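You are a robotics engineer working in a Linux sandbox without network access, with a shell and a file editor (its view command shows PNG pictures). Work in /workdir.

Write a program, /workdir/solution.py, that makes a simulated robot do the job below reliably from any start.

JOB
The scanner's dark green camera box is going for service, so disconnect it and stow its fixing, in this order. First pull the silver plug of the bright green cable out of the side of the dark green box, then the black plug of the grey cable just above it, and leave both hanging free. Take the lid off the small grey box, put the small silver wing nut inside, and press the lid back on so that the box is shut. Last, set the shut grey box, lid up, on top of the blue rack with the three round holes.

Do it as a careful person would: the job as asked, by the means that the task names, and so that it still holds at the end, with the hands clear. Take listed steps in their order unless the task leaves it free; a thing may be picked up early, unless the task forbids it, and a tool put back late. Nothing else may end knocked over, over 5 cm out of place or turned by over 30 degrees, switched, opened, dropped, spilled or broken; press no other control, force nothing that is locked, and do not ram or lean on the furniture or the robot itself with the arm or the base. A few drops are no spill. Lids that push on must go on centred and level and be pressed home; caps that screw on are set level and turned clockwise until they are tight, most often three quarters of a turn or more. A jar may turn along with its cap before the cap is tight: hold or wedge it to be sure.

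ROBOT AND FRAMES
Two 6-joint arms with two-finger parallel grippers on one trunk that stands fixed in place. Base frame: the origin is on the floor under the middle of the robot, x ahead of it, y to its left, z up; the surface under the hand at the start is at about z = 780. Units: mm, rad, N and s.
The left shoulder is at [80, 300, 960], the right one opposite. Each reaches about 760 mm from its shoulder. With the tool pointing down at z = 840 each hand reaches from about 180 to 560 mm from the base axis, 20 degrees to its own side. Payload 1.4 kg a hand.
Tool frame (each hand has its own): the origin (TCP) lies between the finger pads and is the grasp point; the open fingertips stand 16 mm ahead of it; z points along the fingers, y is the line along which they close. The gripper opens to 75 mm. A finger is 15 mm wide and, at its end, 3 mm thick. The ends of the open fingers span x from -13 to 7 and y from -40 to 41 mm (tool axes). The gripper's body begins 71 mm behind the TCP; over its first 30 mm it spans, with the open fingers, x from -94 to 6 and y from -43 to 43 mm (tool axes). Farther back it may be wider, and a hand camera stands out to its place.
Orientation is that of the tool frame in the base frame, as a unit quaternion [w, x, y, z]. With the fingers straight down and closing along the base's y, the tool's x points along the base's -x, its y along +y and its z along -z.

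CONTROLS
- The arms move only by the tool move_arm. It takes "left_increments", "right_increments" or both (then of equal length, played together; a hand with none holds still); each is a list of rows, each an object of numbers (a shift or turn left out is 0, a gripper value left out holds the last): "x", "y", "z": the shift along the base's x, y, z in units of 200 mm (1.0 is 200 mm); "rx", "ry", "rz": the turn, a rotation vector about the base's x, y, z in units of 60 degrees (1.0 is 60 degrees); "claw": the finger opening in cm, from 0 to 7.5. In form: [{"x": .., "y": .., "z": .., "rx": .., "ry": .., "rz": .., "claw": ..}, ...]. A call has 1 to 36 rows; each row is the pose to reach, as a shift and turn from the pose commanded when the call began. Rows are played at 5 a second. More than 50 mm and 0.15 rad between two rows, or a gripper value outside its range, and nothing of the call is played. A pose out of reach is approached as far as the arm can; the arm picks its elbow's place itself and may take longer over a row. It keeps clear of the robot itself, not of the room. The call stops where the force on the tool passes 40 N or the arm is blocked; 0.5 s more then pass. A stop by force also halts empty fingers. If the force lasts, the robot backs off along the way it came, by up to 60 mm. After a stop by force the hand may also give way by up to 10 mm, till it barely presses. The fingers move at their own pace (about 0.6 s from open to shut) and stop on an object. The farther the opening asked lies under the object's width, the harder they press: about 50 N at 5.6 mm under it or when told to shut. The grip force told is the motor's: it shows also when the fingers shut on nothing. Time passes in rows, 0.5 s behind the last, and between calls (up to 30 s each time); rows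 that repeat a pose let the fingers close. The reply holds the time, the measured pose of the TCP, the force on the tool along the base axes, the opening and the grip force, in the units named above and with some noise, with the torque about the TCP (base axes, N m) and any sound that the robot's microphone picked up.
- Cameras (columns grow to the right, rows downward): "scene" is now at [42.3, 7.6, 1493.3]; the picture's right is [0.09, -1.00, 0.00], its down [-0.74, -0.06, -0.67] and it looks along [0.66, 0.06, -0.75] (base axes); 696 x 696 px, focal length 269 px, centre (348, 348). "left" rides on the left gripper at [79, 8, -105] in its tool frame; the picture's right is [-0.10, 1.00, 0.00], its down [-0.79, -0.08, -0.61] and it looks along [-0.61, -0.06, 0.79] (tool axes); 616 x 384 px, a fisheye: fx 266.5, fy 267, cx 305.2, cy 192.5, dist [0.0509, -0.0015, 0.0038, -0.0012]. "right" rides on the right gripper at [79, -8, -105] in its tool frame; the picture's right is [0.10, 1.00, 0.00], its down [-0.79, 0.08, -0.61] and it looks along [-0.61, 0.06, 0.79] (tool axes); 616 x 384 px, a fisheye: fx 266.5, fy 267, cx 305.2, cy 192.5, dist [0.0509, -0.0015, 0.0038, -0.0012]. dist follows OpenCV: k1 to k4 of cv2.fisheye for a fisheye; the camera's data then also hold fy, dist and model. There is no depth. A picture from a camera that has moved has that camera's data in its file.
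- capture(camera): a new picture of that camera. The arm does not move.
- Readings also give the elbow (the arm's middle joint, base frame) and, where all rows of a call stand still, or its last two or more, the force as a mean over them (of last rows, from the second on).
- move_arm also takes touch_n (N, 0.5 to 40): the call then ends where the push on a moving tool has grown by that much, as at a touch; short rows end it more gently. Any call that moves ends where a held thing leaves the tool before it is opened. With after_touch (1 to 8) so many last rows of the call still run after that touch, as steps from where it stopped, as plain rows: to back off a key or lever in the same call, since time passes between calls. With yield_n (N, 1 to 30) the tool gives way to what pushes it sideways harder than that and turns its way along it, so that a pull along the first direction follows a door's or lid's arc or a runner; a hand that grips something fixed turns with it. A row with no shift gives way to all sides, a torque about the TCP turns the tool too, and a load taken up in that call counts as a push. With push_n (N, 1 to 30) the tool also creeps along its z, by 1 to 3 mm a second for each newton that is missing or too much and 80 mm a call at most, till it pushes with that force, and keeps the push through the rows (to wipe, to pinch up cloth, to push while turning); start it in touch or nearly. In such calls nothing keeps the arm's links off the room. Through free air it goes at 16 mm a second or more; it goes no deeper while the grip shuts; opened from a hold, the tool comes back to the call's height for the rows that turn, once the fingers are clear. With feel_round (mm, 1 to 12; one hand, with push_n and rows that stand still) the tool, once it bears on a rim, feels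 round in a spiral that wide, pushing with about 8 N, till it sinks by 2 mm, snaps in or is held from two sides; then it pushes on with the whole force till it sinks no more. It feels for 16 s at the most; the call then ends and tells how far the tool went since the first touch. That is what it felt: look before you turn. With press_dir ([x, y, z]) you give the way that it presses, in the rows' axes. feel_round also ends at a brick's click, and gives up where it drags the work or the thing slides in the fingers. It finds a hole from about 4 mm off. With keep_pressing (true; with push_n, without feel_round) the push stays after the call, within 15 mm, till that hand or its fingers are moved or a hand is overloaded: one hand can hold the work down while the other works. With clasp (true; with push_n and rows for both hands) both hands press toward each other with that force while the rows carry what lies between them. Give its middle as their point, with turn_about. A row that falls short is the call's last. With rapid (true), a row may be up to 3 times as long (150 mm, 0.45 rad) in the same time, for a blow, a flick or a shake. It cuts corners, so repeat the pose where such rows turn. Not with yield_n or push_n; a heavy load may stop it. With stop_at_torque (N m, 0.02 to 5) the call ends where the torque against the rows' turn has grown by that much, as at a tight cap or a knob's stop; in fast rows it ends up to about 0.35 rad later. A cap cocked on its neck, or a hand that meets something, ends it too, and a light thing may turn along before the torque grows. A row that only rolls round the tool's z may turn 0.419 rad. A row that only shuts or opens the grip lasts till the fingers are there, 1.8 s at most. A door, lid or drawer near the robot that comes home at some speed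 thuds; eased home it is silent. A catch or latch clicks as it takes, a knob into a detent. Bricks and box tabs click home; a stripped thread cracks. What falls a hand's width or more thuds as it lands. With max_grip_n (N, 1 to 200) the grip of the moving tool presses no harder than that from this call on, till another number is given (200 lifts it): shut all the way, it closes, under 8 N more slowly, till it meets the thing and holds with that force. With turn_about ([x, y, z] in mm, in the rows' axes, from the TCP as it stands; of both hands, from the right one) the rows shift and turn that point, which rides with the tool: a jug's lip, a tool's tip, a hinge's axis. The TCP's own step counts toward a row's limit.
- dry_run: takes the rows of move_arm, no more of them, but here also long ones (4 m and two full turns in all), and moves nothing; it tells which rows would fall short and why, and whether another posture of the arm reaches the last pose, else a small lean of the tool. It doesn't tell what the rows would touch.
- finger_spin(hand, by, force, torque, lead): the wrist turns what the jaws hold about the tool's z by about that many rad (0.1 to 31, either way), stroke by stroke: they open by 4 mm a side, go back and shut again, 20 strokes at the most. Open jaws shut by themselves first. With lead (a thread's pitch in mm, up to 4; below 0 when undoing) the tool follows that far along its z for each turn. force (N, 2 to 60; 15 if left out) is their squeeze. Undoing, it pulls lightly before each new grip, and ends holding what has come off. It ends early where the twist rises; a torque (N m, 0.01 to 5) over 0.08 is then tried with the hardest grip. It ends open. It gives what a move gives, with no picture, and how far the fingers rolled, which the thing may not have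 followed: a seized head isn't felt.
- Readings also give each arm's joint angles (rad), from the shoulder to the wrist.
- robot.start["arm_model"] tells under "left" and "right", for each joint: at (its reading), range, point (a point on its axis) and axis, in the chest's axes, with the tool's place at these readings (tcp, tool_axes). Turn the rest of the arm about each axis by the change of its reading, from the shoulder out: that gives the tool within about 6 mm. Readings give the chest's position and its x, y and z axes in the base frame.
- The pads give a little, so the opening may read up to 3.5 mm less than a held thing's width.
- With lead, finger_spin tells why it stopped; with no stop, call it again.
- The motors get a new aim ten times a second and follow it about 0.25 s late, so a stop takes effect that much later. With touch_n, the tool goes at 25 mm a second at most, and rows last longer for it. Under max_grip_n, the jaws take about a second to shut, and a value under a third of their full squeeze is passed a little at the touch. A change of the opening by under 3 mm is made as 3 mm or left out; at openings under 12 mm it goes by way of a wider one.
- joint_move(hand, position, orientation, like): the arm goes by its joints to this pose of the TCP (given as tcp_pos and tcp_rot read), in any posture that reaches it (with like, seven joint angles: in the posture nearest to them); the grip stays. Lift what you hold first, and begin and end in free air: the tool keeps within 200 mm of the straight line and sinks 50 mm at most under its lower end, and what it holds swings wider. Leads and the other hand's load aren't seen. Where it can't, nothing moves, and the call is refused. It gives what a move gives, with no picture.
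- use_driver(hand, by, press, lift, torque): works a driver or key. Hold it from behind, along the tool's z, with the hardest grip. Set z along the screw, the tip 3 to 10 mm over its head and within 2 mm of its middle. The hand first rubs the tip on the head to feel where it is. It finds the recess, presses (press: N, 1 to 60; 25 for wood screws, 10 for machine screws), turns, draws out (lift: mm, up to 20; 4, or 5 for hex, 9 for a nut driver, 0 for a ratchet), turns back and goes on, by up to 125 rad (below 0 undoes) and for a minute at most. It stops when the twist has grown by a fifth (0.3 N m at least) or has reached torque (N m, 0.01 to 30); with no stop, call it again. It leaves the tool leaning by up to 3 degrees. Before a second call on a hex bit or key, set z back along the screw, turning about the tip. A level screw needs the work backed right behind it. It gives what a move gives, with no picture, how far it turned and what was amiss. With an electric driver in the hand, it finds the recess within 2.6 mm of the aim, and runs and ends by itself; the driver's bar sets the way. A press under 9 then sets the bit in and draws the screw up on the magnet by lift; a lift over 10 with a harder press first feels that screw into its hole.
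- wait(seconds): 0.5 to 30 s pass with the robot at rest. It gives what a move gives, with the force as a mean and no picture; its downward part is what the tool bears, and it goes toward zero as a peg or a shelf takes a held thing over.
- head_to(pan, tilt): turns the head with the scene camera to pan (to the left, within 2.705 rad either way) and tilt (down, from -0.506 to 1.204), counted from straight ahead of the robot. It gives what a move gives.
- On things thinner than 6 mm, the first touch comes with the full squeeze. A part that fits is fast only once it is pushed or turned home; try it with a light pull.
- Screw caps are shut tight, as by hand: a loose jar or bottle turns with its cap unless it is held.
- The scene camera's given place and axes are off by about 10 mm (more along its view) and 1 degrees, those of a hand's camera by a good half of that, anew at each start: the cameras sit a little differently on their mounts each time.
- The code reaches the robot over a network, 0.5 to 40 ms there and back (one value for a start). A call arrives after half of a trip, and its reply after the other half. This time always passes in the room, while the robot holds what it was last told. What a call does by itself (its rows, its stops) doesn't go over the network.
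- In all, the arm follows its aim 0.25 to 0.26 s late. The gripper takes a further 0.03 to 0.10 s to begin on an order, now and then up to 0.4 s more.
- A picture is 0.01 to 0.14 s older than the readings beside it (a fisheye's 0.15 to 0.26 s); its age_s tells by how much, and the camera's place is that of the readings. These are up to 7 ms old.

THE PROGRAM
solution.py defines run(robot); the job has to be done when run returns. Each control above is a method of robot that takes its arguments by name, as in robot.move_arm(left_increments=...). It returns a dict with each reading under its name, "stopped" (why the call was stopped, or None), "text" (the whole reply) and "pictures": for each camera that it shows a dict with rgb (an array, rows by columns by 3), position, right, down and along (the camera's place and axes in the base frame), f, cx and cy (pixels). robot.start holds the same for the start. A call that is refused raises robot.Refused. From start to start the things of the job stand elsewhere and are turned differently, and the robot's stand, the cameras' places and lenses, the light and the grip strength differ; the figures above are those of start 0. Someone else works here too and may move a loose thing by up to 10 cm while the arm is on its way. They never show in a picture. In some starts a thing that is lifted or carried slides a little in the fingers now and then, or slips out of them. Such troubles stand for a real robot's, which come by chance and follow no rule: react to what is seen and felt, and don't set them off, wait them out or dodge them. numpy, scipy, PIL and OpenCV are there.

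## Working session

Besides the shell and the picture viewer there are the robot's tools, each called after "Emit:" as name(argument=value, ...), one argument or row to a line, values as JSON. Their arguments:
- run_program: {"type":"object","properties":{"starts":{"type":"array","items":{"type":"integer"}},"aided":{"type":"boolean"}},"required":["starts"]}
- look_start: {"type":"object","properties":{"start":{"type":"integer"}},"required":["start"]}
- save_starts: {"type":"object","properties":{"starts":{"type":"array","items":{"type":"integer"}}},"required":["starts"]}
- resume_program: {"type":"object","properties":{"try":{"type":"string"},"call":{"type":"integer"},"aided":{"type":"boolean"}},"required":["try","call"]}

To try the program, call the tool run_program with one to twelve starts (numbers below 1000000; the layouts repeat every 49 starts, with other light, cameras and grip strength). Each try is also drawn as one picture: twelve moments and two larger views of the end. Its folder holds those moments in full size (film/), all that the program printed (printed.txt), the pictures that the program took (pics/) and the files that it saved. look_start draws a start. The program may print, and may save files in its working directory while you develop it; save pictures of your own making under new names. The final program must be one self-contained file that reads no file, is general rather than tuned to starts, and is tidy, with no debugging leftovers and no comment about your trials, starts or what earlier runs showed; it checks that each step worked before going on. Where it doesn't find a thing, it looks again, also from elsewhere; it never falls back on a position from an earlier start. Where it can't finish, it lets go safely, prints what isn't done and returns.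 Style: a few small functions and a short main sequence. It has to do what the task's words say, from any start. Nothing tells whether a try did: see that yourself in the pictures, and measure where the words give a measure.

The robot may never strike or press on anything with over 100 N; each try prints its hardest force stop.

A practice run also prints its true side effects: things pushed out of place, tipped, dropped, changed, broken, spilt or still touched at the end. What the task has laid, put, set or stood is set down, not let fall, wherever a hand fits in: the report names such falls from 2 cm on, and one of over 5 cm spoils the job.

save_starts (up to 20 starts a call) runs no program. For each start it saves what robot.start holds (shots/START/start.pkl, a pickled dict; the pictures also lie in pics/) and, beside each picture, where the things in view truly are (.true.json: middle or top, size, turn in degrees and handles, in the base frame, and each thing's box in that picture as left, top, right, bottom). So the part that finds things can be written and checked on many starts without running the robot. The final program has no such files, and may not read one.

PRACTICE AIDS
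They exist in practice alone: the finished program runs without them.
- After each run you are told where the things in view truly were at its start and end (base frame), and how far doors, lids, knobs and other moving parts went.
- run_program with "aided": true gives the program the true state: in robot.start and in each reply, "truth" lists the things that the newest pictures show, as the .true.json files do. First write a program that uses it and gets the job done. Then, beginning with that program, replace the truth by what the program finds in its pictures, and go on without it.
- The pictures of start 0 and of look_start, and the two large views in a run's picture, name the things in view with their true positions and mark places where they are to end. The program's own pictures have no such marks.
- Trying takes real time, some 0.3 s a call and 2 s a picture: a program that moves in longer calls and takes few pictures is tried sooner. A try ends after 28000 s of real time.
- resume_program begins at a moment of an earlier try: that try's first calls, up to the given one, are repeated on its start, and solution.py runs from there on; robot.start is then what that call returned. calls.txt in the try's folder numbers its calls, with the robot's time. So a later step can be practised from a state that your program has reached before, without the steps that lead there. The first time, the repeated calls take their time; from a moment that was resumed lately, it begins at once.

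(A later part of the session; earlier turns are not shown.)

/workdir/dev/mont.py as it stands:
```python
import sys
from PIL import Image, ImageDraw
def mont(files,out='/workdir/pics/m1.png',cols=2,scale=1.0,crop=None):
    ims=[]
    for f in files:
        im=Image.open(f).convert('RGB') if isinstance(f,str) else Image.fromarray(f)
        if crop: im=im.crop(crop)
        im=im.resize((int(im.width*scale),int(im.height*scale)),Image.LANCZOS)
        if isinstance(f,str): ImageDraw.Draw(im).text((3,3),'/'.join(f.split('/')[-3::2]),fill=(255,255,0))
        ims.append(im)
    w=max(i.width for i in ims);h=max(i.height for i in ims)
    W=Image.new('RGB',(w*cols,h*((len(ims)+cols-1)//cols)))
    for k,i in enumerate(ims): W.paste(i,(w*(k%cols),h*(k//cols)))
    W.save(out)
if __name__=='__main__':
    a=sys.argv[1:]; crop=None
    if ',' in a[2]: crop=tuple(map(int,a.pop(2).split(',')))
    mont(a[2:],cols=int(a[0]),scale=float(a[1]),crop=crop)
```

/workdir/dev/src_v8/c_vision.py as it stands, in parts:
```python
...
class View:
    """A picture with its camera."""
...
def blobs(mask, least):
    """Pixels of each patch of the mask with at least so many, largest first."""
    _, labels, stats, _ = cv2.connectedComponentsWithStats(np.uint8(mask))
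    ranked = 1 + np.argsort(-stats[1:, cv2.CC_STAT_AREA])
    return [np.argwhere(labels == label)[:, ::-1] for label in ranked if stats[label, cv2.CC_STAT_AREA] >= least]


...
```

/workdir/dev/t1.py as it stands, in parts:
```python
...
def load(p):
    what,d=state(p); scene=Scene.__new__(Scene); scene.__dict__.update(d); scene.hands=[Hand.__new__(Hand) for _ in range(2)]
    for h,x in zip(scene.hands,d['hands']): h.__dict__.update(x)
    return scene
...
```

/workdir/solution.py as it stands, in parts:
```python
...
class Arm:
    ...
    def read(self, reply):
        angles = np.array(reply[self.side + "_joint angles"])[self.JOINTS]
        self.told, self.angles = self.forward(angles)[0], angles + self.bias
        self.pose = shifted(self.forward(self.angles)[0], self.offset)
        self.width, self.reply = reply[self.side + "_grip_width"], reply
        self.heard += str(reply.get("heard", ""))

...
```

View /workdir/runs/068_start35/film.png

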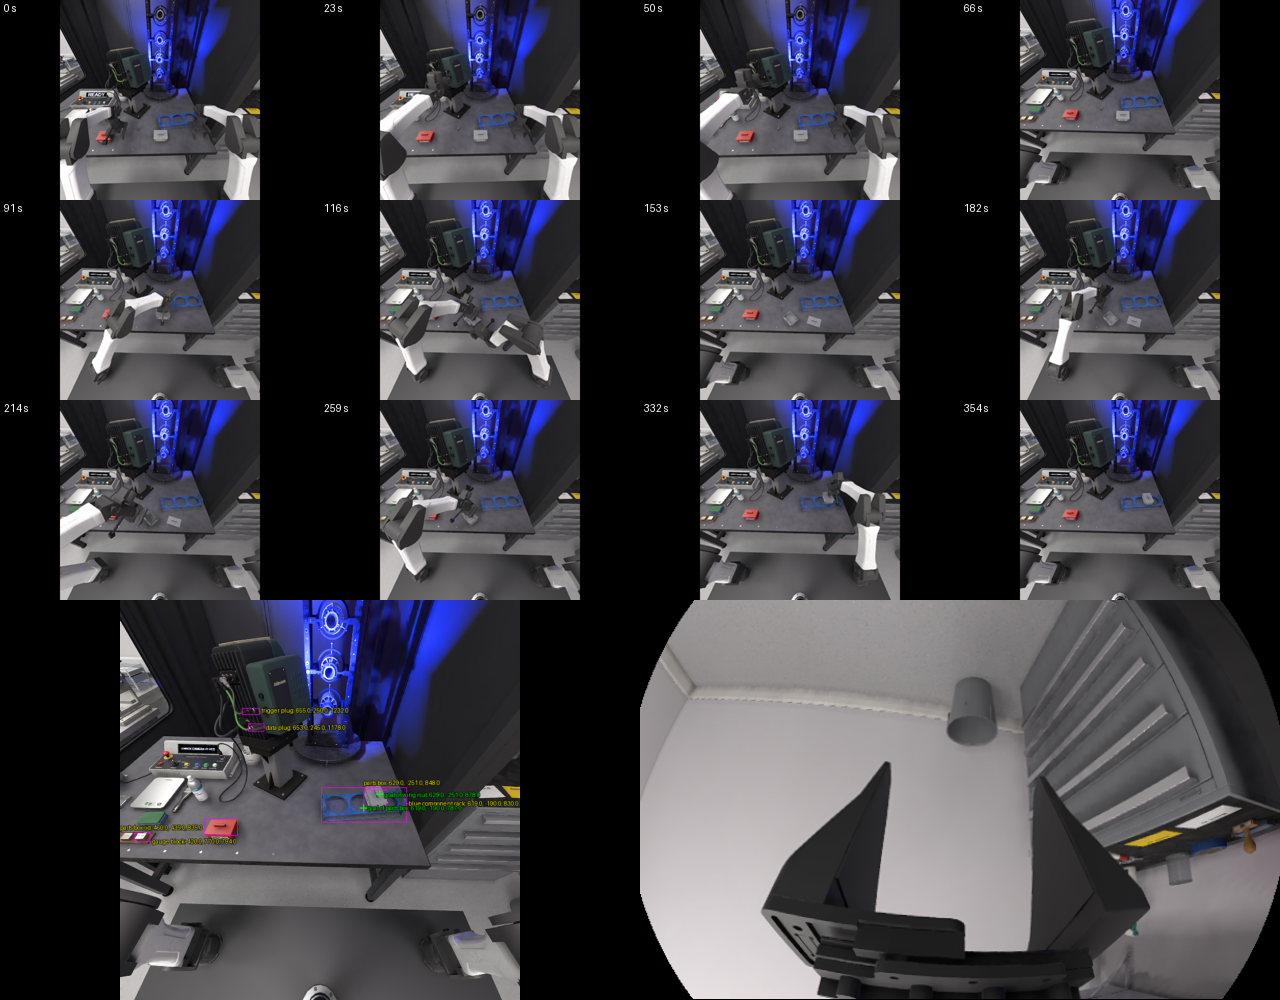

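```bash
cd /workdir; for s in 35 36 37 38; do echo "== $s"; cat runs/068_start$s/printed.txt; ls runs/068_start$s; ls runs/068_start$s/pics | grep png | tr '\n' ' '; echo; done; head -20 runs/068_start35/calls.txt; cat dev/pv.py
```

```text
== 35
The job is done.
calls.txt
film
film.png
pics
printed.txt
solution.py
000_left.png 000_right.png 000_scene.png 007_left.png 012_left.png 029_left.png 033_left.png 057_scene.png 065_left.png 069_left.png 078_left.png 095_right.png 110_left.png 132_scene.png 141_left.png 146_left.png 153_left.png 178_scene.png 185_left.png 191_scene.png 198_left.png 202_left.png 214_left.png 227_left.png 242_scene.png 249_right.png 255_right.png 259_right.png 276_scene.png 295_scene.png 
== 36
The job is done.
calls.txt
film
film.png
pics
printed.txt
solution.py
000_left.png 000_right.png 000_scene.png 007_left.png 010_left.png 025_left.png 028_left.png 051_scene.png 060_left.png 065_left.png 074_left.png 093_right.png 114_left.png 135_scene.png 143_left.png 149_left.png 154_left.png 178_scene.png 186_left.png 192_scene.png 200_left.png 203_left.png 214_left.png 232_left.png 246_left.png 264_scene.png 272_left.png 278_left.png 281_left.png 297_scene.png 312_scene.png 
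== 37
The job is done.
calls.txt
film
film.png
pics
printed.txt
solution.py
000_left.png 000_right.png 000_scene.png 007_left.png 010_left.png 025_left.png 028_left.png 050_scene.png 058_right.png 062_right.png 070_right.png 087_left.png 108_right.png 124_scene.png 132_right.png 138_right.png 144_right.png 169_scene.png 176_right.png 182_scene.png 189_right.png 192_right.png 203_right.png 215_right.png 234_scene.png 242_right.png 248_right.png 252_right.png 267_scene.png 281_scene.png 
== 38
The job is done.
calls.txt
film
film.png
pics
printed.txt
solution.py
000_left.png 000_right.png 000_scene.png 007_left.png 010_left.png 026_left.png 031_left.png 052_scene.png 061_left.png 064_left.png 074_left.png 091_right.png 113_left.png 137_scene.png 145_left.png 151_left.png 156_left.png 184_scene.png 192_left.png 198_scene.png 208_left.png 212_left.png 225_left.png 243_left.png 262_scene.png 269_right.png 276_right.png 283_right.png 299_scene.png 316_scene.png 
1 6.0 s move_arm
2 7.2 s move_arm
3 11.5 s move_arm
4 12.6 s wait
5 12.6 s capture
6 15.1 s move_arm
7 15.8 s move_arm
8 16.9 s wait
9 16.9 s capture
10 19.1 s move_arm
11 20.9 s move_arm
12 21.6 s move_arm
13 22.6 s move_arm
14 24.2 s move_arm
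15 25.9 s move_arm
16 26.7 s move_arm
17 27.6 s move_arm
18 29.0 s move_arm
19 30.2 s move_arm
20 31.6 s move_arm
import sys; sys.path.insert(0,'/workdir/dev')
from mont import *
import numpy as np, cv2
a=sys.argv[1:]; crop=None
if ',' in a[2]: crop=tuple(map(int,a.pop(2).split(',')))
ims=[]
for f in a[2:]:
    im=Image.open(f).convert('RGB')
    if crop: im=im.crop(crop)
    im=(255*(np.array(im)/255)**.65).astype(np.uint8); im=cv2.resize(im,None,fx=float(a[1]),fy=float(a[1]),interpolation=cv2.INTER_AREA if float(a[1])<1 else cv2.INTER_CUBIC)
    cv2.putText(im,f.replace('runs/','').replace('/pics','').replace('.png','').replace('.jpg','')[-40:],(3,12),0,.4,(255,255,0),1); ims.append(im)
mont(ims,cols=int(a[0]))
```

```bash
cd /workdir; cat > dev/verify.py <<'EOF'
import sys, glob, json, os
import numpy as np, cv2
from PIL import Image
rows=[]
for run in sys.argv[1:]:
    fs=sorted(glob.glob(f'runs/{run}/pics/*.png'))
    sc=[i for i,f in enumerate(fs) if f.endswith('scene.png')]
    peeks=[fs[a+1] for a,b in zip(sc,sc[1:]) if b==a+2]
    g=lambda f:(255*(np.array(Image.open(f).convert('RGB'))/255)**.65).astype(np.uint8)
    peek=cv2.resize(g(peeks[-1])[0:260,135:482],(400,300),interpolation=cv2.INTER_CUBIC) if peeks else np.zeros((300,400,3),np.uint8)
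    last=g(fs[sc[-1]]); raw=np.array(Image.open(fs[sc[-1]]).convert('RGB')).astype(float)+5
    sys.path.insert(0,'.'); import solution as S
    meta=json.load(open(fs[sc[-1]][:-4]+'.json')); meta['rgb']=raw-5
    v=S.View(meta)
    def crop(c,w,h):
        x=int(np.clip(c[0]-w/2,0,696-w)); y=int(np.clip(c[1]-h/2,0,696-h))
        return last[y:y+h,x:x+w]
    bl=[p for p in S.blobs(cv2.morphologyEx(np.uint8(v.colours['blue']),cv2.MORPH_CLOSE,np.ones((25,25))),300) if p.mean(0)[1]>260]
    gr=S.blobs(v.colours['green'],1500)[0]
    rack=cv2.resize(crop(bl[0].mean(0),200,120),(500,300),interpolation=cv2.INTER_CUBIC)
    pl=cv2.resize(crop(gr.mean(0)+[-50,20],200,200),(300,300),interpolation=cv2.INTER_CUBIC)
    row=np.hstack([peek,rack,pl]); cv2.putText(row,run,(3,14),0,.5,(255,255,0),1); rows.append(row)
Image.fromarray(np.vstack(rows)).save('dev/verify.png')
EOF
python dev/verify.py 068_start35 068_start36 068_start37 068_start38
```

```text
(no output)
```

View /workdir/dev/verify.png

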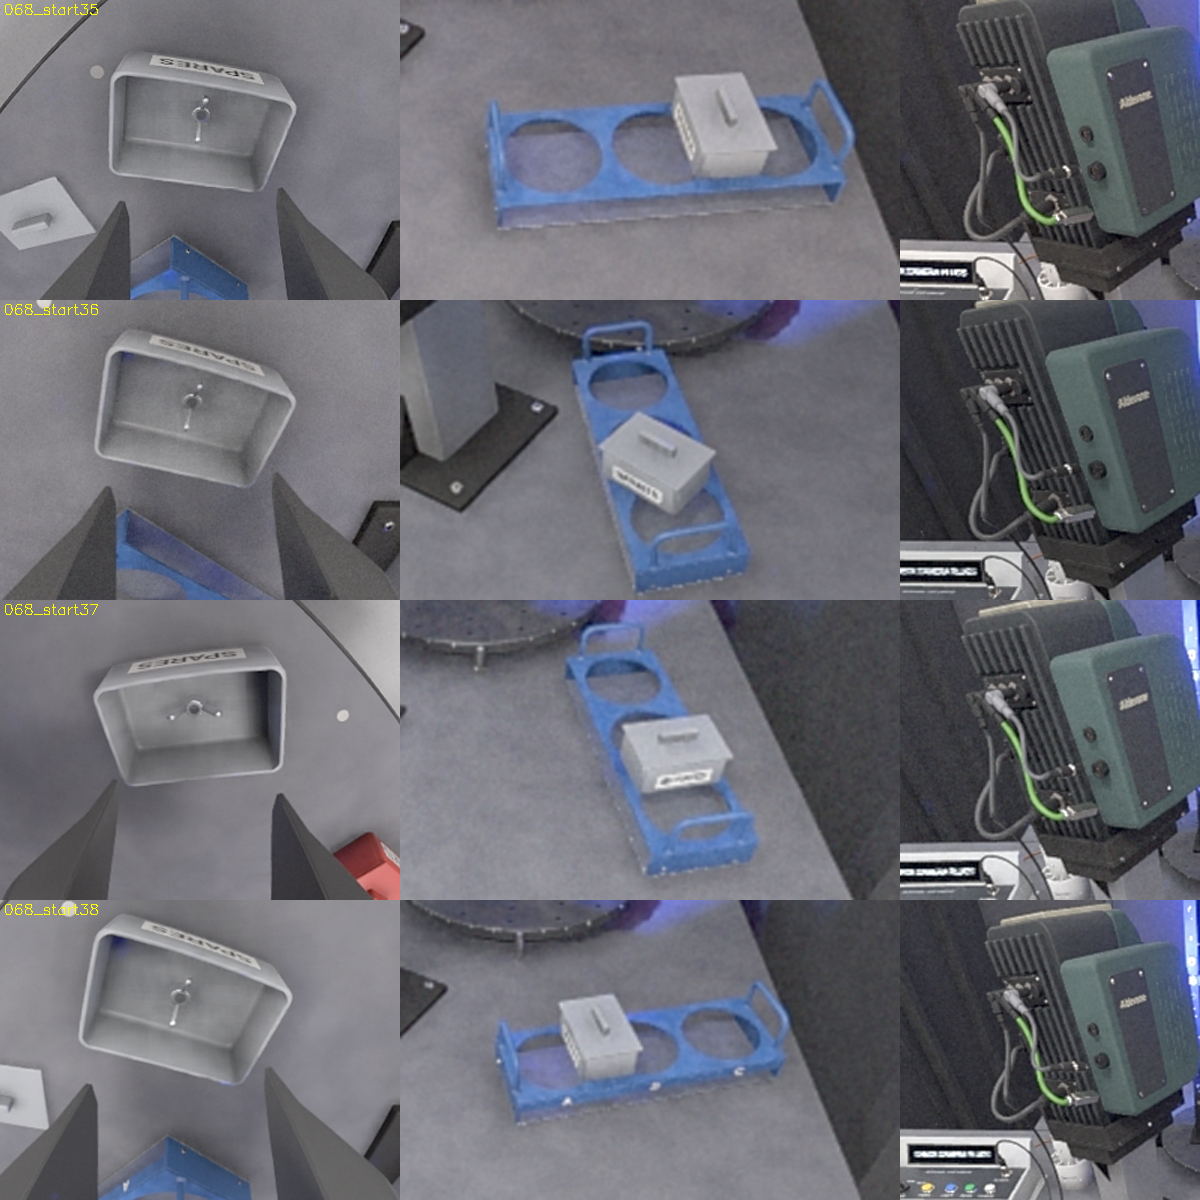

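Emit:
run_program(
  starts=[39,40,41,42,43,44,45,46,47,48],
  aided=false,
)

```text
start 39: the program ran to its end; ended at 356 s after 251 calls; force stops 0; side effects: none; picture: runs/069_start39/film.png
truly, at the start (base frame, mm): data plug middle [650.0, 276.0, 1226.0], turned -120.0 degrees; trigger plug middle [659.0, 281.0, 1268.0], turned -120.0 degrees; parts box middle [460.0, -75.0, 802.0], turned -90.0 degrees; wing nut middle [449.0, 73.0, 790.0], turned 136.0 degrees; blue component rack middle [697.0, -139.0, 830.0], turned -70.0 degrees; parts box lid middle [460.0, 375.0, 835.0], turned -90.0 degrees; parts box middle [460.0, 375.0, 802.0], turned -90.0 degrees; parts box lid middle [460.0, -75.0, 835.0], turned -90.0 degrees; black scanner lead middle [762.0, 497.0, 937.0]; black link cable middle [707.0, 439.0, 1161.0]; green data cable middle [654.0, 341.0, 1241.0]; camera box data socket middle [679.0, 259.0, 1226.0], slid to -0.0 (shut 0.0, open 0.0)
truly, at the end (base frame, mm): data plug middle [653.0, 295.0, 1178.0], turned -129.0 degrees; trigger plug middle [656.0, 299.0, 1232.0], turned -126.0 degrees; parts box middle [666.0, -84.0, 848.0], turned -70.0 degrees; blue component rack middle [697.0, -139.0, 830.0], turned -70.0 degrees
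truly, parts that move: camera box data socket slides from 0 (shut) to 0 (open) mm: -0 at the start, -0 to -0 on the way, 0 at the end; camera box trigger socket slides from 0 (shut) to 0 (open) mm: 0 at the start, 0 to 0 on the way, 0 at the end
The job is done.

start 40: the program ran to its end; ended at 425 s after 266 calls; force stops 0; side effects: none; picture: runs/069_start40/film.png
truly, at the start (base frame, mm): data plug middle [600.0, 276.0, 1226.0], turned -120.0 degrees; trigger plug middle [609.0, 281.0, 1268.0], turned -120.0 degrees; parts box middle [475.0, 0.0, 802.0], turned -90.0 degrees; wing nut middle [385.0, 120.0, 790.0], turned -140.0 degrees; blue component rack middle [747.0, -161.0, 830.0], turned 78.0 degrees; parts box lid middle [475.0, 450.0, 835.0], turned -90.0 degrees; parts box middle [475.0, 450.0, 802.0], turned -90.0 degrees; parts box lid middle [475.0, 0.0, 835.0], turned -90.0 degrees; black scanner lead middle [712.0, 497.0, 937.0]; black link cable middle [657.0, 439.0, 1161.0]; green data cable middle [604.0, 341.0, 1241.0]; camera box data socket middle [629.0, 259.0, 1226.0], slid to -0.0 (shut 0.0, open 0.0); spray can button middle [605.0, 665.0, 927.0], slid to -0.0 (shut 0.0, open 4.0); matting spray can middle [605.0, 665.0, 848.0], turned -90.0 degrees; grey trigger cable middle [604.0, 332.0, 1270.0]
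truly, at the end (base frame, mm): data plug middle [603.0, 295.0, 1178.0], turned -128.0 degrees; trigger plug middle [606.0, 300.0, 1234.0], turned -125.0 degrees; parts box middle [733.0, -224.0, 848.0], turned -82.0 degrees; blue component rack middle [747.0, -161.0, 830.0], turned 78.0 degrees
truly, parts that move: camera box data socket slides from 0 (shut) to 0 (open) mm: -0 at the start, -0 to -0 on the way, 0 at the end; spray can button slides from 0 (shut) to 4 (open) mm: -0 at the start, -0 to -0 on the way, -0 at the end; camera box trigger socket slides from 0 (shut) to 0 (open) mm: 0 at the start, 0 to 0 on the way, 0 at the end
The job is done.

start 41: the program ran to its end; ended at 354 s after 253 calls; force stops 0; side effects: none; picture: runs/069_start41/film.png
truly, at the start (base frame, mm): data plug middle [600.0, 226.0, 1226.0], turned -120.0 degrees; trigger plug middle [609.0, 231.0, 1268.0], turned -120.0 degrees; parts box middle [410.0, -10.0, 802.0], turned -90.0 degrees; wing nut middle [538.0, 142.0, 790.0], turned -28.0 degrees; blue component rack middle [633.0, -108.0, 830.0], turned 86.0 degrees; parts box lid middle [410.0, 440.0, 835.0], turned -90.0 degrees; parts box middle [410.0, 440.0, 802.0], turned -90.0 degrees; parts box lid middle [410.0, -10.0, 835.0], turned -90.0 degrees; black scanner lead middle [712.0, 447.0, 937.0]; spray can button middle [605.0, 615.0, 927.0], slid to -0.0 (shut 0.0, open 4.0); matting spray can middle [605.0, 615.0, 848.0], turned -90.0 degrees; black link cable middle [657.0, 389.0, 1161.0]; green data cable middle [604.0, 291.0, 1241.0]; camera box data socket middle [629.0, 209.0, 1226.0], slid to -0.0 (shut 0.0, open 0.0); grey trigger cable middle [604.0, 282.0, 1270.0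]
truly, at the end (base frame, mm): data plug middle [603.0, 245.0, 1178.0], turned -128.0 degrees; trigger plug middle [606.0, 254.0, 1233.0], turned -124.0 degrees; parts box middle [635.0, -173.0, 848.0], turned -66.0 degrees; wing nut middle [638.0, -177.0, 840.0], turned -66.0 degrees; blue component rack middle [633.0, -108.0, 830.0], turned 86.0 degrees; gauge block middle [370.0, 770.0, 794.0], turned -85.0 degrees; parts box lid middle [410.0, 440.0, 835.0], turned -90.0 degrees; parts box middle [410.0, 440.0, 802.0], turned -90.0 degrees; gauge block middle [370.0, 835.0, 791.0], turned -89.0 degrees; gauge block tray middle [370.0, 835.0, 784.0], turned -90.0 degrees
truly, parts that move: spray can button slides from 0 (shut) to 4 (open) mm: -0 at the start, -0 to -0 on the way, -0 at the end; camera box data socket slides from 0 (shut) to 0 (open) mm: -0 at the start, -0 to -0 on the way, 0 at the end; camera box trigger socket slides from 0 (shut) to 0 (open) mm: 0 at the start, 0 to 0 on the way, 0 at the end
The job is done.

start 42: the program ran to its end; ended at 374 s after 264 calls; force stops 0; side effects: none; picture: runs/069_start42/film.png
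truly, at the start (base frame, mm): data plug middle [700.0, 176.0, 1226.0], turned -120.0 degrees; trigger plug middle [709.0, 181.0, 1268.0], turned -120.0 degrees; parts box middle [510.0, 23.0, 802.0], turned -90.0 degrees; wing nut middle [484.0, 162.0, 790.0], turned -180.0 degrees; blue component rack middle [762.0, -160.0, 830.0], turned -148.0 degrees; parts box lid middle [510.0, 473.0, 835.0], turned -90.0 degrees; parts box middle [510.0, 473.0, 802.0], turned -90.0 degrees; parts box lid middle [510.0, 23.0, 835.0], turned -90.0 degrees; spray can button middle [705.0, 565.0, 927.0], slid to -0.0 (shut 0.0, open 4.0); matting spray can middle [705.0, 565.0, 848.0], turned -90.0 degrees; black scanner lead middle [812.0, 397.0, 937.0]; gauge block middle [470.0, 720.0, 794.0], turned -85.0 degrees
truly, at the end (base frame, mm): data plug middle [703.0, 195.0, 1177.0], turned -129.0 degrees; trigger plug middle [707.0, 201.0, 1226.0], turned -129.0 degrees; parts box middle [702.0, -180.0, 848.0], turned -99.0 degrees; wing nut middle [702.0, -186.0, 840.0], turned 80.0 degrees; blue component rack middle [762.0, -160.0, 830.0], turned -148.0 degrees
truly, parts that move: spray can button slides from 0 (shut) to 4 (open) mm: -0 at the start, -0 to -0 on the way, -0 at the end; camera box data socket slides from 0 (shut) to 0 (open) mm: -0 at the start, -0 to -0 on the way, 0 at the end; camera box trigger socket slides from 0 (shut) to 0 (open) mm: 0 at the start, 0 to 0 on the way, 0 at the end
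The job is done.

start 43: the program ran to its end; ended at 529 s after 340 calls; force stops 0; side effects: none; picture: runs/069_start43/film.png
truly, at the start (base frame, mm): data plug middle [650.0, 226.0, 1226.0], turned -120.0 degrees; trigger plug middle [659.0, 231.0, 1268.0], turned -120.0 degrees; parts box middle [460.0, -109.0, 802.0], turned -90.0 degrees; wing nut middle [490.0, 31.0, 790.0], turned 167.0 degrees; blue component rack middle [606.0, -132.0, 830.0], turned -92.0 degrees; parts box lid middle [460.0, 341.0, 835.0], turned -90.0 degrees; parts box middle [460.0, 341.0, 802.0], turned -90.0 degrees; parts box lid middle [460.0, -109.0, 835.0], turned -90.0 degrees; black scanner lead middle [762.0, 447.0, 937.0]; spray can button middle [655.0, 615.0, 927.0], slid to -0.0 (shut 0.0, open 4.0); matting spray can middle [655.0, 615.0, 848.0], turned -90.0 degrees; black link cable middle [707.0, 389.0, 1161.0]; green data cable middle [654.0, 291.0, 1241.0]
truly, at the end (base frame, mm): data plug middle [653.0, 246.0, 1177.0], turned -128.0 degrees; trigger plug middle [657.0, 252.0, 1232.0], turned -124.0 degrees; parts box middle [604.0, -193.0, 848.0], turned -60.0 degrees; wing nut middle [602.0, -194.0, 840.0], turned -167.0 degrees; blue component rack middle [606.0, -132.0, 830.0], turned -91.0 degrees; gauge block middle [420.0, 770.0, 794.0], turned -85.0 degrees; parts box lid middle [460.0, 341.0, 835.0], turned -90.0 degrees
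truly, parts that move: spray can button slides from 0 (shut) to 4 (open) mm: -0 at the start, -0 to -0 on the way, -0 at the end; camera box data socket slides from 0 (shut) to 0 (open) mm: -0 at the start, -0 to -0 on the way, 0 at the end; camera box trigger socket slides from 0 (shut) to 0 (open) mm: 0 at the start, 0 to 0 on the way, 0 at the end
Could not take the lid off the box: the box is not where it was seen
The job is done.

start 44: the program ran to its end; ended at 440 s after 312 calls; force stops 0; side effects: none; picture: runs/069_start44/film.png
truly, at the start (base frame, mm): data plug middle [650.0, 226.0, 1226.0], turned -120.0 degrees; trigger plug middle [659.0, 231.0, 1268.0], turned -120.0 degrees; parts box middle [460.0, 53.0, 802.0], turned -90.0 degrees; wing nut middle [437.0, 212.0, 790.0], turned 53.0 degrees; blue component rack middle [659.0, -104.0, 830.0], turned -65.0 degrees; parts box lid middle [460.0, 503.0, 835.0], turned -90.0 degrees; parts box middle [460.0, 503.0, 802.0], turned -90.0 degrees; parts box lid middle [460.0, 53.0, 835.0], turned -90.0 degrees; black scanner lead middle [762.0, 447.0, 937.0]; matting spray can middle [655.0, 615.0, 848.0], turned -90.0 degrees; spray can button middle [655.0, 615.0, 927.0], slid to -0.0 (shut 0.0, open 4.0); black link cable middle [707.0, 389.0, 1161.0]; green data cable middle [654.0, 291.0, 1241.0]
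truly, at the end (base frame, mm): data plug middle [652.0, 245.0, 1178.0], turned -129.0 degrees; trigger plug middle [658.0, 253.0, 1228.0], turned -126.0 degrees; parts box middle [638.0, -43.0, 848.0], turned -66.0 degrees; wing nut middle [641.0, -48.0, 840.0], turned -74.0 degrees; blue component rack middle [659.0, -104.0, 830.0], turned -65.0 degrees; parts box lid middle [460.0, 503.0, 835.0], turned -90.0 degrees; parts box middle [460.0, 503.0, 802.0], turned -90.0 degrees; gauge block middle [420.0, 770.0, 794.0], turned -85.0 degrees
truly, parts that move: spray can button slides from 0 (shut) to 4 (open) mm: -0 at the start, -0 to -0 on the way, -0 at the end; camera box data socket slides from 0 (shut) to 0 (open) mm: -0 at the start, -0 to -0 on the way, 0 at the end; camera box trigger socket slides from 0 (shut) to 0 (open) mm: 0 at the start, 0 to 0 on the way, 0 at the end
Could not set the box on the rack: a move ended early: stopped in row 4 (right hand): the held thing left the tool; the commanded pose is now the measured one
The job is done.

start 45: the program ran to its end; ended at 353 s after 266 calls; force stops 0; side effects: none; picture: runs/069_start45/film.png
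truly, at the start (base frame, mm): data plug middle [650.0, 226.0, 1226.0], turned -120.0 degrees; trigger plug middle [659.0, 231.0, 1268.0], turned -120.0 degrees; parts box middle [460.0, 18.0, 802.0], turned -90.0 degrees; wing nut middle [405.0, 121.0, 790.0], turned -93.0 degrees; blue component rack middle [706.0, -73.0, 830.0], turned 119.0 degrees; parts box lid middle [460.0, 468.0, 835.0], turned -90.0 degrees; parts box middle [460.0, 468.0, 802.0], turned -90.0 degrees; parts box lid middle [460.0, 18.0, 835.0], turned -90.0 degrees; black scanner lead middle [762.0, 447.0, 937.0]; spray can button middle [655.0, 615.0, 927.0], slid to -0.0 (shut 0.0, open 4.0); matting spray can middle [655.0, 615.0, 848.0], turned -90.0 degrees; black link cable middle [707.0, 389.0, 1161.0]; green data cable middle [654.0, 291.0, 1241.0]; camera box data socket middle [679.0, 209.0, 1226.0], slid to -0.0 (shut 0.0, open 0.0)
truly, at the end (base frame, mm): data plug middle [653.0, 245.0, 1178.0], turned -128.0 degrees; trigger plug middle [656.0, 250.0, 1229.0], turned -127.0 degrees; parts box middle [671.0, -23.0, 848.0], turned -71.0 degrees; blue component rack middle [706.0, -73.0, 830.0], turned 119.0 degrees; parts box lid middle [460.0, 468.0, 835.0], turned -90.0 degrees; parts box middle [460.0, 468.0, 802.0], turned -90.0 degrees; gauge block middle [420.0, 770.0, 794.0], turned -85.0 degrees
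truly, parts that move: spray can button slides from 0 (shut) to 4 (open) mm: -0 at the start, -0 to -0 on the way, -0 at the end; camera box data socket slides from 0 (shut) to 0 (open) mm: -0 at the start, -0 to -0 on the way, 0 at the end; camera box trigger socket slides from 0 (shut) to 0 (open) mm: 0 at the start, 0 to 0 on the way, 0 at the end
The job is done.

start 46: the program ran to its end; ended at 372 s after 271 calls; force stops 0; side effects: none; picture: runs/069_start46/film.png
truly, at the start (base frame, mm): data plug middle [650.0, 226.0, 1226.0], turned -120.0 degrees; trigger plug middle [659.0, 231.0, 1268.0], turned -120.0 degrees; parts box middle [408.0, -50.0, 802.0], turned -90.0 degrees; wing nut middle [489.0, 89.0, 790.0], turned 130.0 degrees; blue component rack middle [737.0, -146.0, 830.0], turned -18.0 degrees; parts box lid middle [408.0, 400.0, 835.0], turned -90.0 degrees; parts box middle [408.0, 400.0, 802.0], turned -90.0 degrees; parts box lid middle [408.0, -50.0, 835.0], turned -90.0 degrees; black scanner lead middle [762.0, 447.0, 937.0]; spray can button middle [655.0, 615.0, 927.0], slid to -0.0 (shut 0.0, open 4.0); matting spray can middle [655.0, 615.0, 848.0], turned -90.0 degrees; black link cable middle [707.0, 389.0, 1161.0]; green data cable middle [654.0, 291.0, 1241.0]
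truly, at the end (base frame, mm): data plug middle [653.0, 245.0, 1178.0], turned -128.0 degrees; trigger plug middle [655.0, 247.0, 1231.0], turned -128.0 degrees; parts box middle [682.0, -127.0, 848.0], turned -58.0 degrees; blue component rack middle [737.0, -146.0, 830.0], turned -18.0 degrees; parts box lid middle [408.0, 400.0, 835.0], turned -90.0 degrees; parts box middle [408.0, 400.0, 802.0], turned -90.0 degrees; gauge block middle [420.0, 770.0, 794.0], turned -85.0 degrees
truly, parts that move: spray can button slides from 0 (shut) to 4 (open) mm: -0 at the start, -0 to -0 on the way, -0 at the end; camera box data socket slides from 0 (shut) to 0 (open) mm: -0 at the start, -0 to -0 on the way, 0 at the end; camera box trigger socket slides from 0 (shut) to 0 (open) mm: 0 at the start, 0 to 0 on the way, 0 at the end
The job is done.

start 47: the program ran to its end; ended at 352 s after 244 calls; force stops 0; side effects: none; picture: runs/069_start47/film.png
truly, at the start (base frame, mm): data plug middle [650.0, 226.0, 1226.0], turned -120.0 degrees; trigger plug middle [659.0, 231.0, 1268.0], turned -120.0 degrees; parts box middle [460.0, -193.0, 802.0], turned -90.0 degrees; wing nut middle [387.0, -94.0, 790.0], turned 0.0 degrees; blue component rack middle [773.0, -265.0, 830.0], turned 142.0 degrees; parts box lid middle [460.0, 257.0, 835.0], turned -90.0 degrees; parts box middle [460.0, 257.0, 802.0], turned -90.0 degrees; parts box lid middle [460.0, -193.0, 835.0], turned -90.0 degrees; black scanner lead middle [762.0, 447.0, 937.0]; spray can button middle [655.0, 615.0, 927.0], slid to -0.0 (shut 0.0, open 4.0); matting spray can middle [655.0, 615.0, 848.0], turned -90.0 degrees; black link cable middle [707.0, 389.0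, 1161.0]; green data cable middle [654.0, 291.0, 1241.0]
truly, at the end (base frame, mm): data plug middle [653.0, 245.0, 1178.0], turned -128.0 degrees; trigger plug middle [656.0, 251.0, 1231.0], turned -126.0 degrees; parts box middle [728.0, -228.0, 848.0], turned -78.0 degrees; wing nut middle [730.0, -226.0, 840.0], turned 10.0 degrees; blue component rack middle [773.0, -265.0, 830.0], turned 142.0 degrees; gauge block middle [420.0, 770.0, 794.0], turned -85.0 degrees
truly, parts that move: spray can button slides from 0 (shut) to 4 (open) mm: -0 at the start, -0 to -0 on the way, -0 at the end; camera box data socket slides from 0 (shut) to 0 (open) mm: -0 at the start, -0 to -0 on the way, 0 at the end; camera box trigger socket slides from 0 (shut) to 0 (open) mm: 0 at the start, 0 to 0 on the way, 0 at the end
The job is done.

start 48: the program ran to its end; ended at 351 s after 261 calls; force stops 0; side effects: none; picture: runs/069_start48/film.png
truly, at the start (base frame, mm): data plug middle [600.0, 176.0, 1226.0], turned -120.0 degrees; trigger plug middle [609.0, 181.0, 1268.0], turned -120.0 degrees; parts box middle [453.0, -100.0, 802.0], turned -90.0 degrees; wing nut middle [411.0, -2.0, 790.0], turned -27.0 degrees; blue component rack middle [731.0, -182.0, 830.0], turned 153.0 degrees; parts box lid middle [453.0, 350.0, 835.0], turned -90.0 degrees; parts box middle [453.0, 350.0, 802.0], turned -90.0 degrees; parts box lid middle [453.0, -100.0, 835.0], turned -90.0 degrees; black scanner lead middle [712.0, 397.0, 937.0]; matting spray can middle [605.0, 565.0, 848.0], turned -90.0 degrees; spray can button middle [605.0, 565.0, 927.0], slid to -0.0 (shut 0.0, open 4.0); black link cable middle [657.0, 339.0, 1161.0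]; green data cable middle [604.0, 241.0, 1241.0]; camera box data socket middle [629.0, 159.0, 1226.0], slid to -0.0 (shut 0.0, open 0.0); grey trigger cable middle [604.0, 232.0, 1270.0]; dusting brush middle [620.0, 665.0, 788.0], turned -2.0 degrees
truly, at the end (base frame, mm): data plug middle [602.0, 195.0, 1178.0], turned -129.0 degrees; trigger plug middle [605.0, 201.0, 1229.0], turned -128.0 degrees; parts box middle [675.0, -164.0, 848.0], turned -67.0 degrees; blue component rack middle [731.0, -182.0, 830.0], turned 153.0 degrees; gauge block middle [370.0, 720.0, 794.0], turned -85.0 degrees; gauge block middle [370.0, 785.0, 791.0], turned -89.0 degrees; gauge block tray middle [370.0, 785.0, 784.0], turned -90.0 degrees; gauge block middle [370.0, 850.0, 789.0], turned -93.0 degrees
truly, parts that move: spray can button slides from 0 (shut) to 4 (open) mm: -0 at the start, -0 to -0 on the way, -0 at the end; camera box data socket slides from 0 (shut) to 0 (open) mm: -0 at the start, -0 to -0 on the way, 0 at the end; camera box trigger socket slides from 0 (shut) to 0 (open) mm: 0 at the start, 0 to 0 on the way, 0 at the end
The job is done.
```

```bash
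cd /workdir; python dev/verify.py 069_start39 069_start40 069_start41 069_start42 069_start43; mv dev/verify.png dev/verify_a.png; python dev/verify.py 069_start44 069_start45 069_start46 069_start47 069_start48; mv dev/verify.png dev/verify_b.png; for s in 43 44; do ls runs/069_start$s/pics | grep png | tr '\n' ' '; echo; done
```

```text
000_left.png 000_right.png 000_scene.png 007_left.png 010_left.png 035_left.png 039_left.png 062_scene.png 071_right.png 074_right.png 083_right.png 102_left.png 131_scene.png 139_right.png 143_right.png 152_right.png 168_left.png 186_right.png 201_scene.png 209_right.png 214_right.png 220_right.png 242_scene.png 250_right.png 255_scene.png 263_right.png 266_right.png 277_right.png 293_right.png 309_right.png 320_right.png 335_scene.png 343_right.png 349_right.png 352_right.png 366_scene.png 382_scene.png 
000_left.png 000_right.png 000_scene.png 007_left.png 012_left.png 030_left.png 035_left.png 057_scene.png 067_right.png 072_right.png 081_right.png 099_left.png 118_right.png 135_scene.png 145_left.png 152_left.png 157_left.png 186_scene.png 194_right.png 199_scene.png 208_right.png 211_right.png 223_right.png 241_right.png 254_right.png 269_scene.png 277_right.png 284_right.png 287_right.png 305_scene.png 312_right.png 318_right.png 321_right.png 335_scene.png 351_scene.png 
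```

View /workdir/dev/verify_a.png

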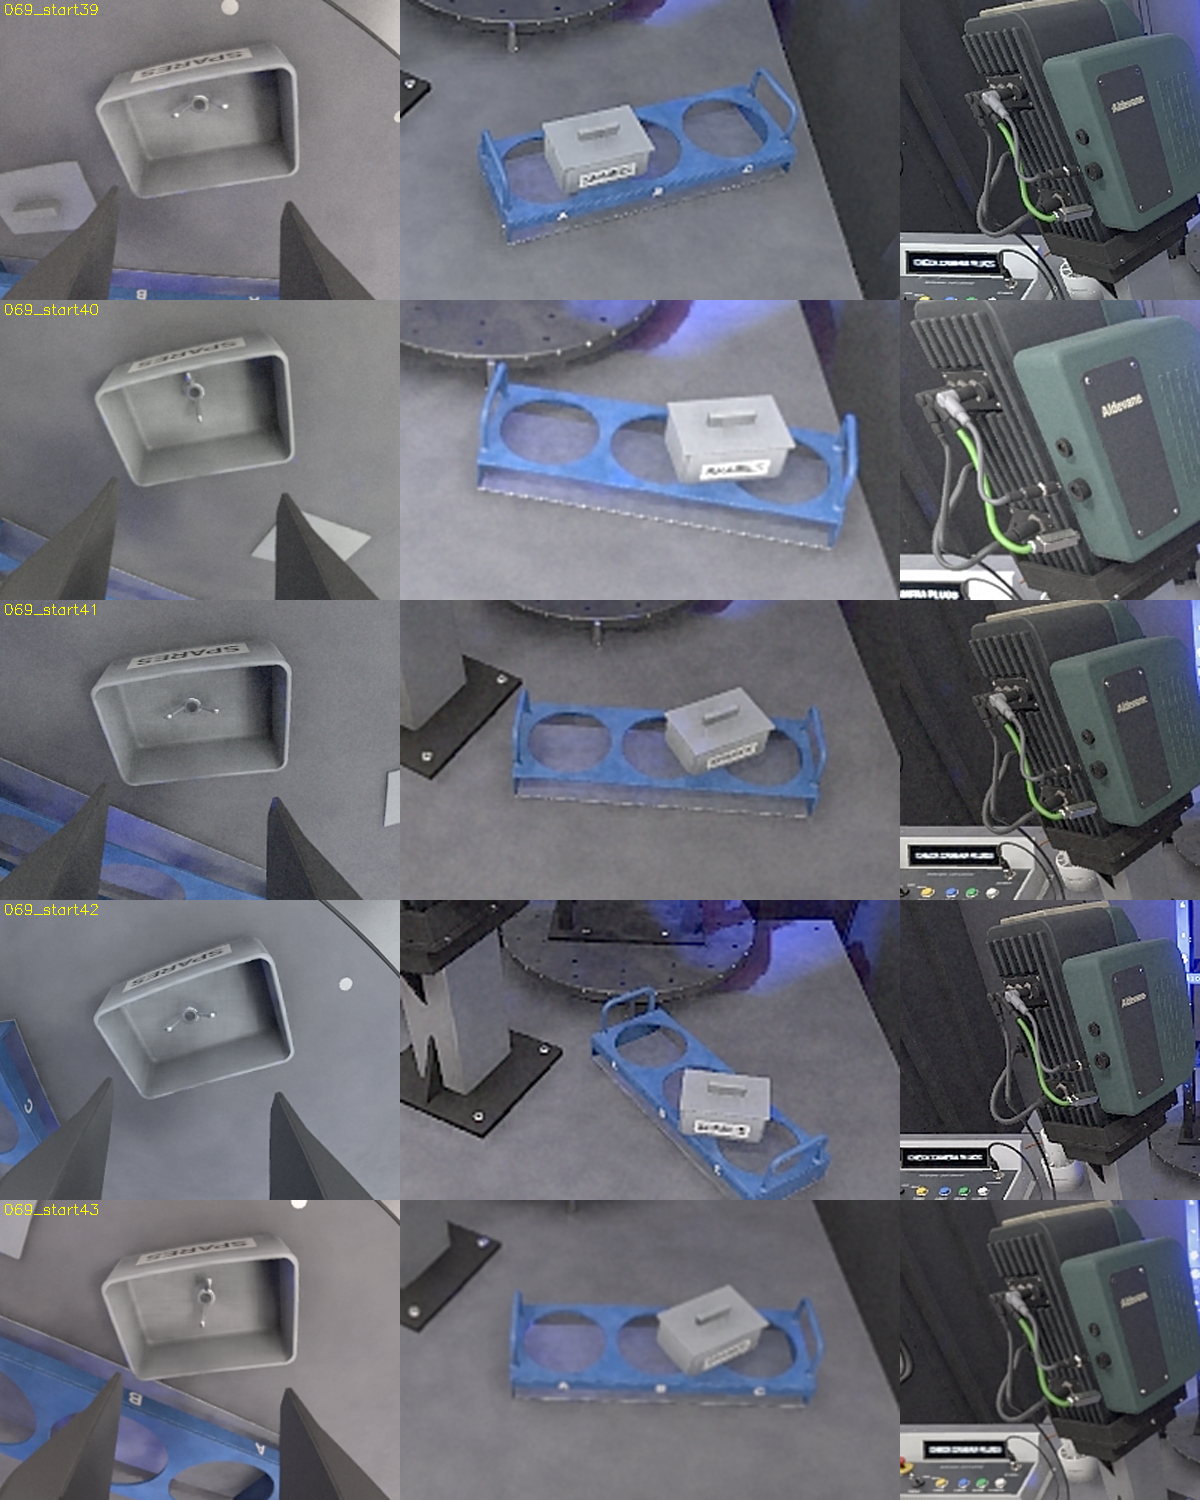

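View /workdir/dev/verify_b.png

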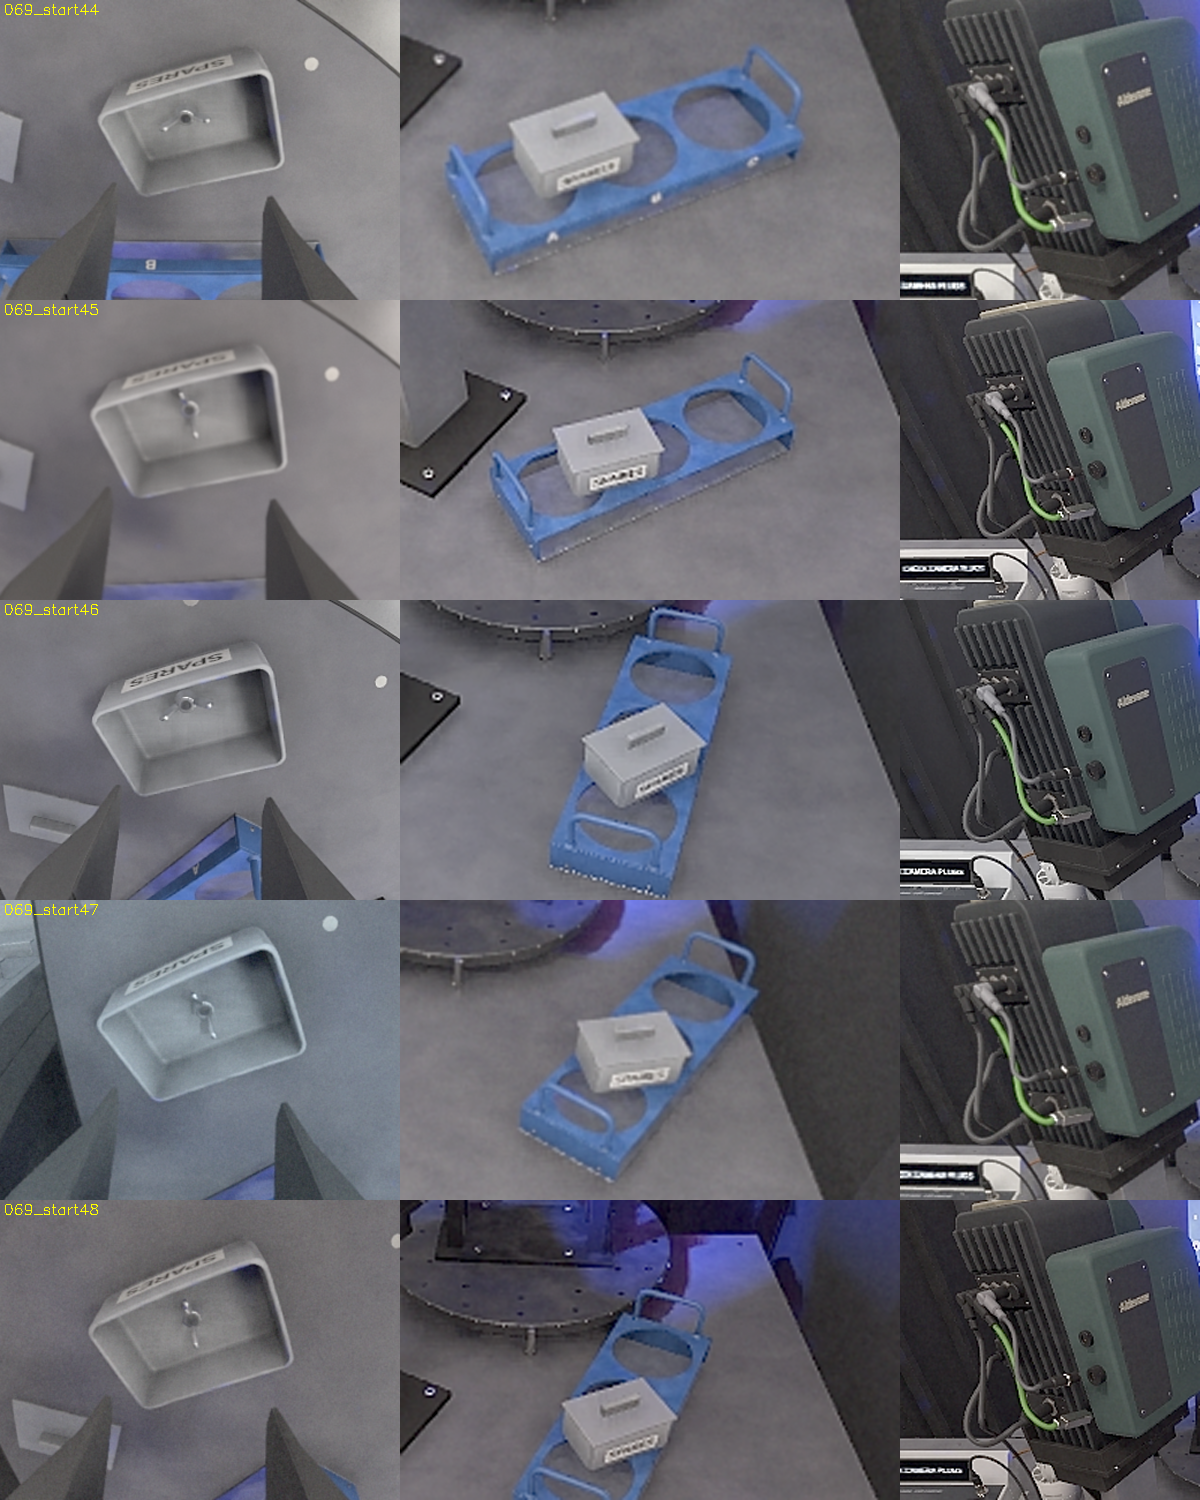

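```bash
cd /workdir; python - <<'EOF'
import numpy as np, cv2
from PIL import Image
def g(f,c=None):
    im=Image.open('runs/'+f).convert('RGB')
    if c: im=im.crop(c)
    im=(255*(np.array(im)/255)**.65).astype(np.uint8); im=cv2.resize(im,(560,350),interpolation=cv2.INTER_CUBIC)
    cv2.putText(im,f,(3,14),0,.5,(255,255,0),1); return im
c=(200,240,560,465)
a='069_start43/pics/'; b='069_start44/pics/'
rows=[[g(a+'062_scene.png',c),g(a+'102_left.png'),g(a+'131_scene.png',c)],
      [g(a+'168_left.png'),g(a+'293_right.png'),g(a+'320_right.png')],
      [g(b+'269_scene.png',c),g(b+'305_scene.png',c),g(b+'318_right.png')]]
Image.fromarray(np.vstack([np.hstack(r) for r in rows])).save('dev/retry.png')
EOF
python - <<'EOF'
L=open('/workdir/runs/069_start44/calls.txt').read().split('\n')
print('\n'.join(L[245:275]))
EOF
cmp solution.py runs/069_start48/solution.py && echo identical
```

```text
246 349.4 s move_arm
247 350.4 s wait
248 350.4 s capture
249 351.7 s move_arm
250 352.8 s wait
251 352.8 s capture
252 358.0 s move_arm
253 358.7 s move_arm
254 360.0 s move_arm
255 361.5 s move_arm
256 362.8 s move_arm
257 364.6 s move_arm
258 365.4 s move_arm
259 366.1 s move_arm
260 367.0 s move_arm
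261 368.1 s move_arm
262 369.5 s move_arm
263 371.0 s move_arm
264 374.5 s move_arm
265 376.3 s move_arm
266 377.3 s head_to
267 378.3 s wait
268 378.3 s capture
269 385.6 s move_arm
270 389.3 s move_arm
271 390.1 s move_arm
272 392.5 s move_arm
273 393.3 s move_arm
274 394.3 s wait
275 394.3 s capture
identical
```

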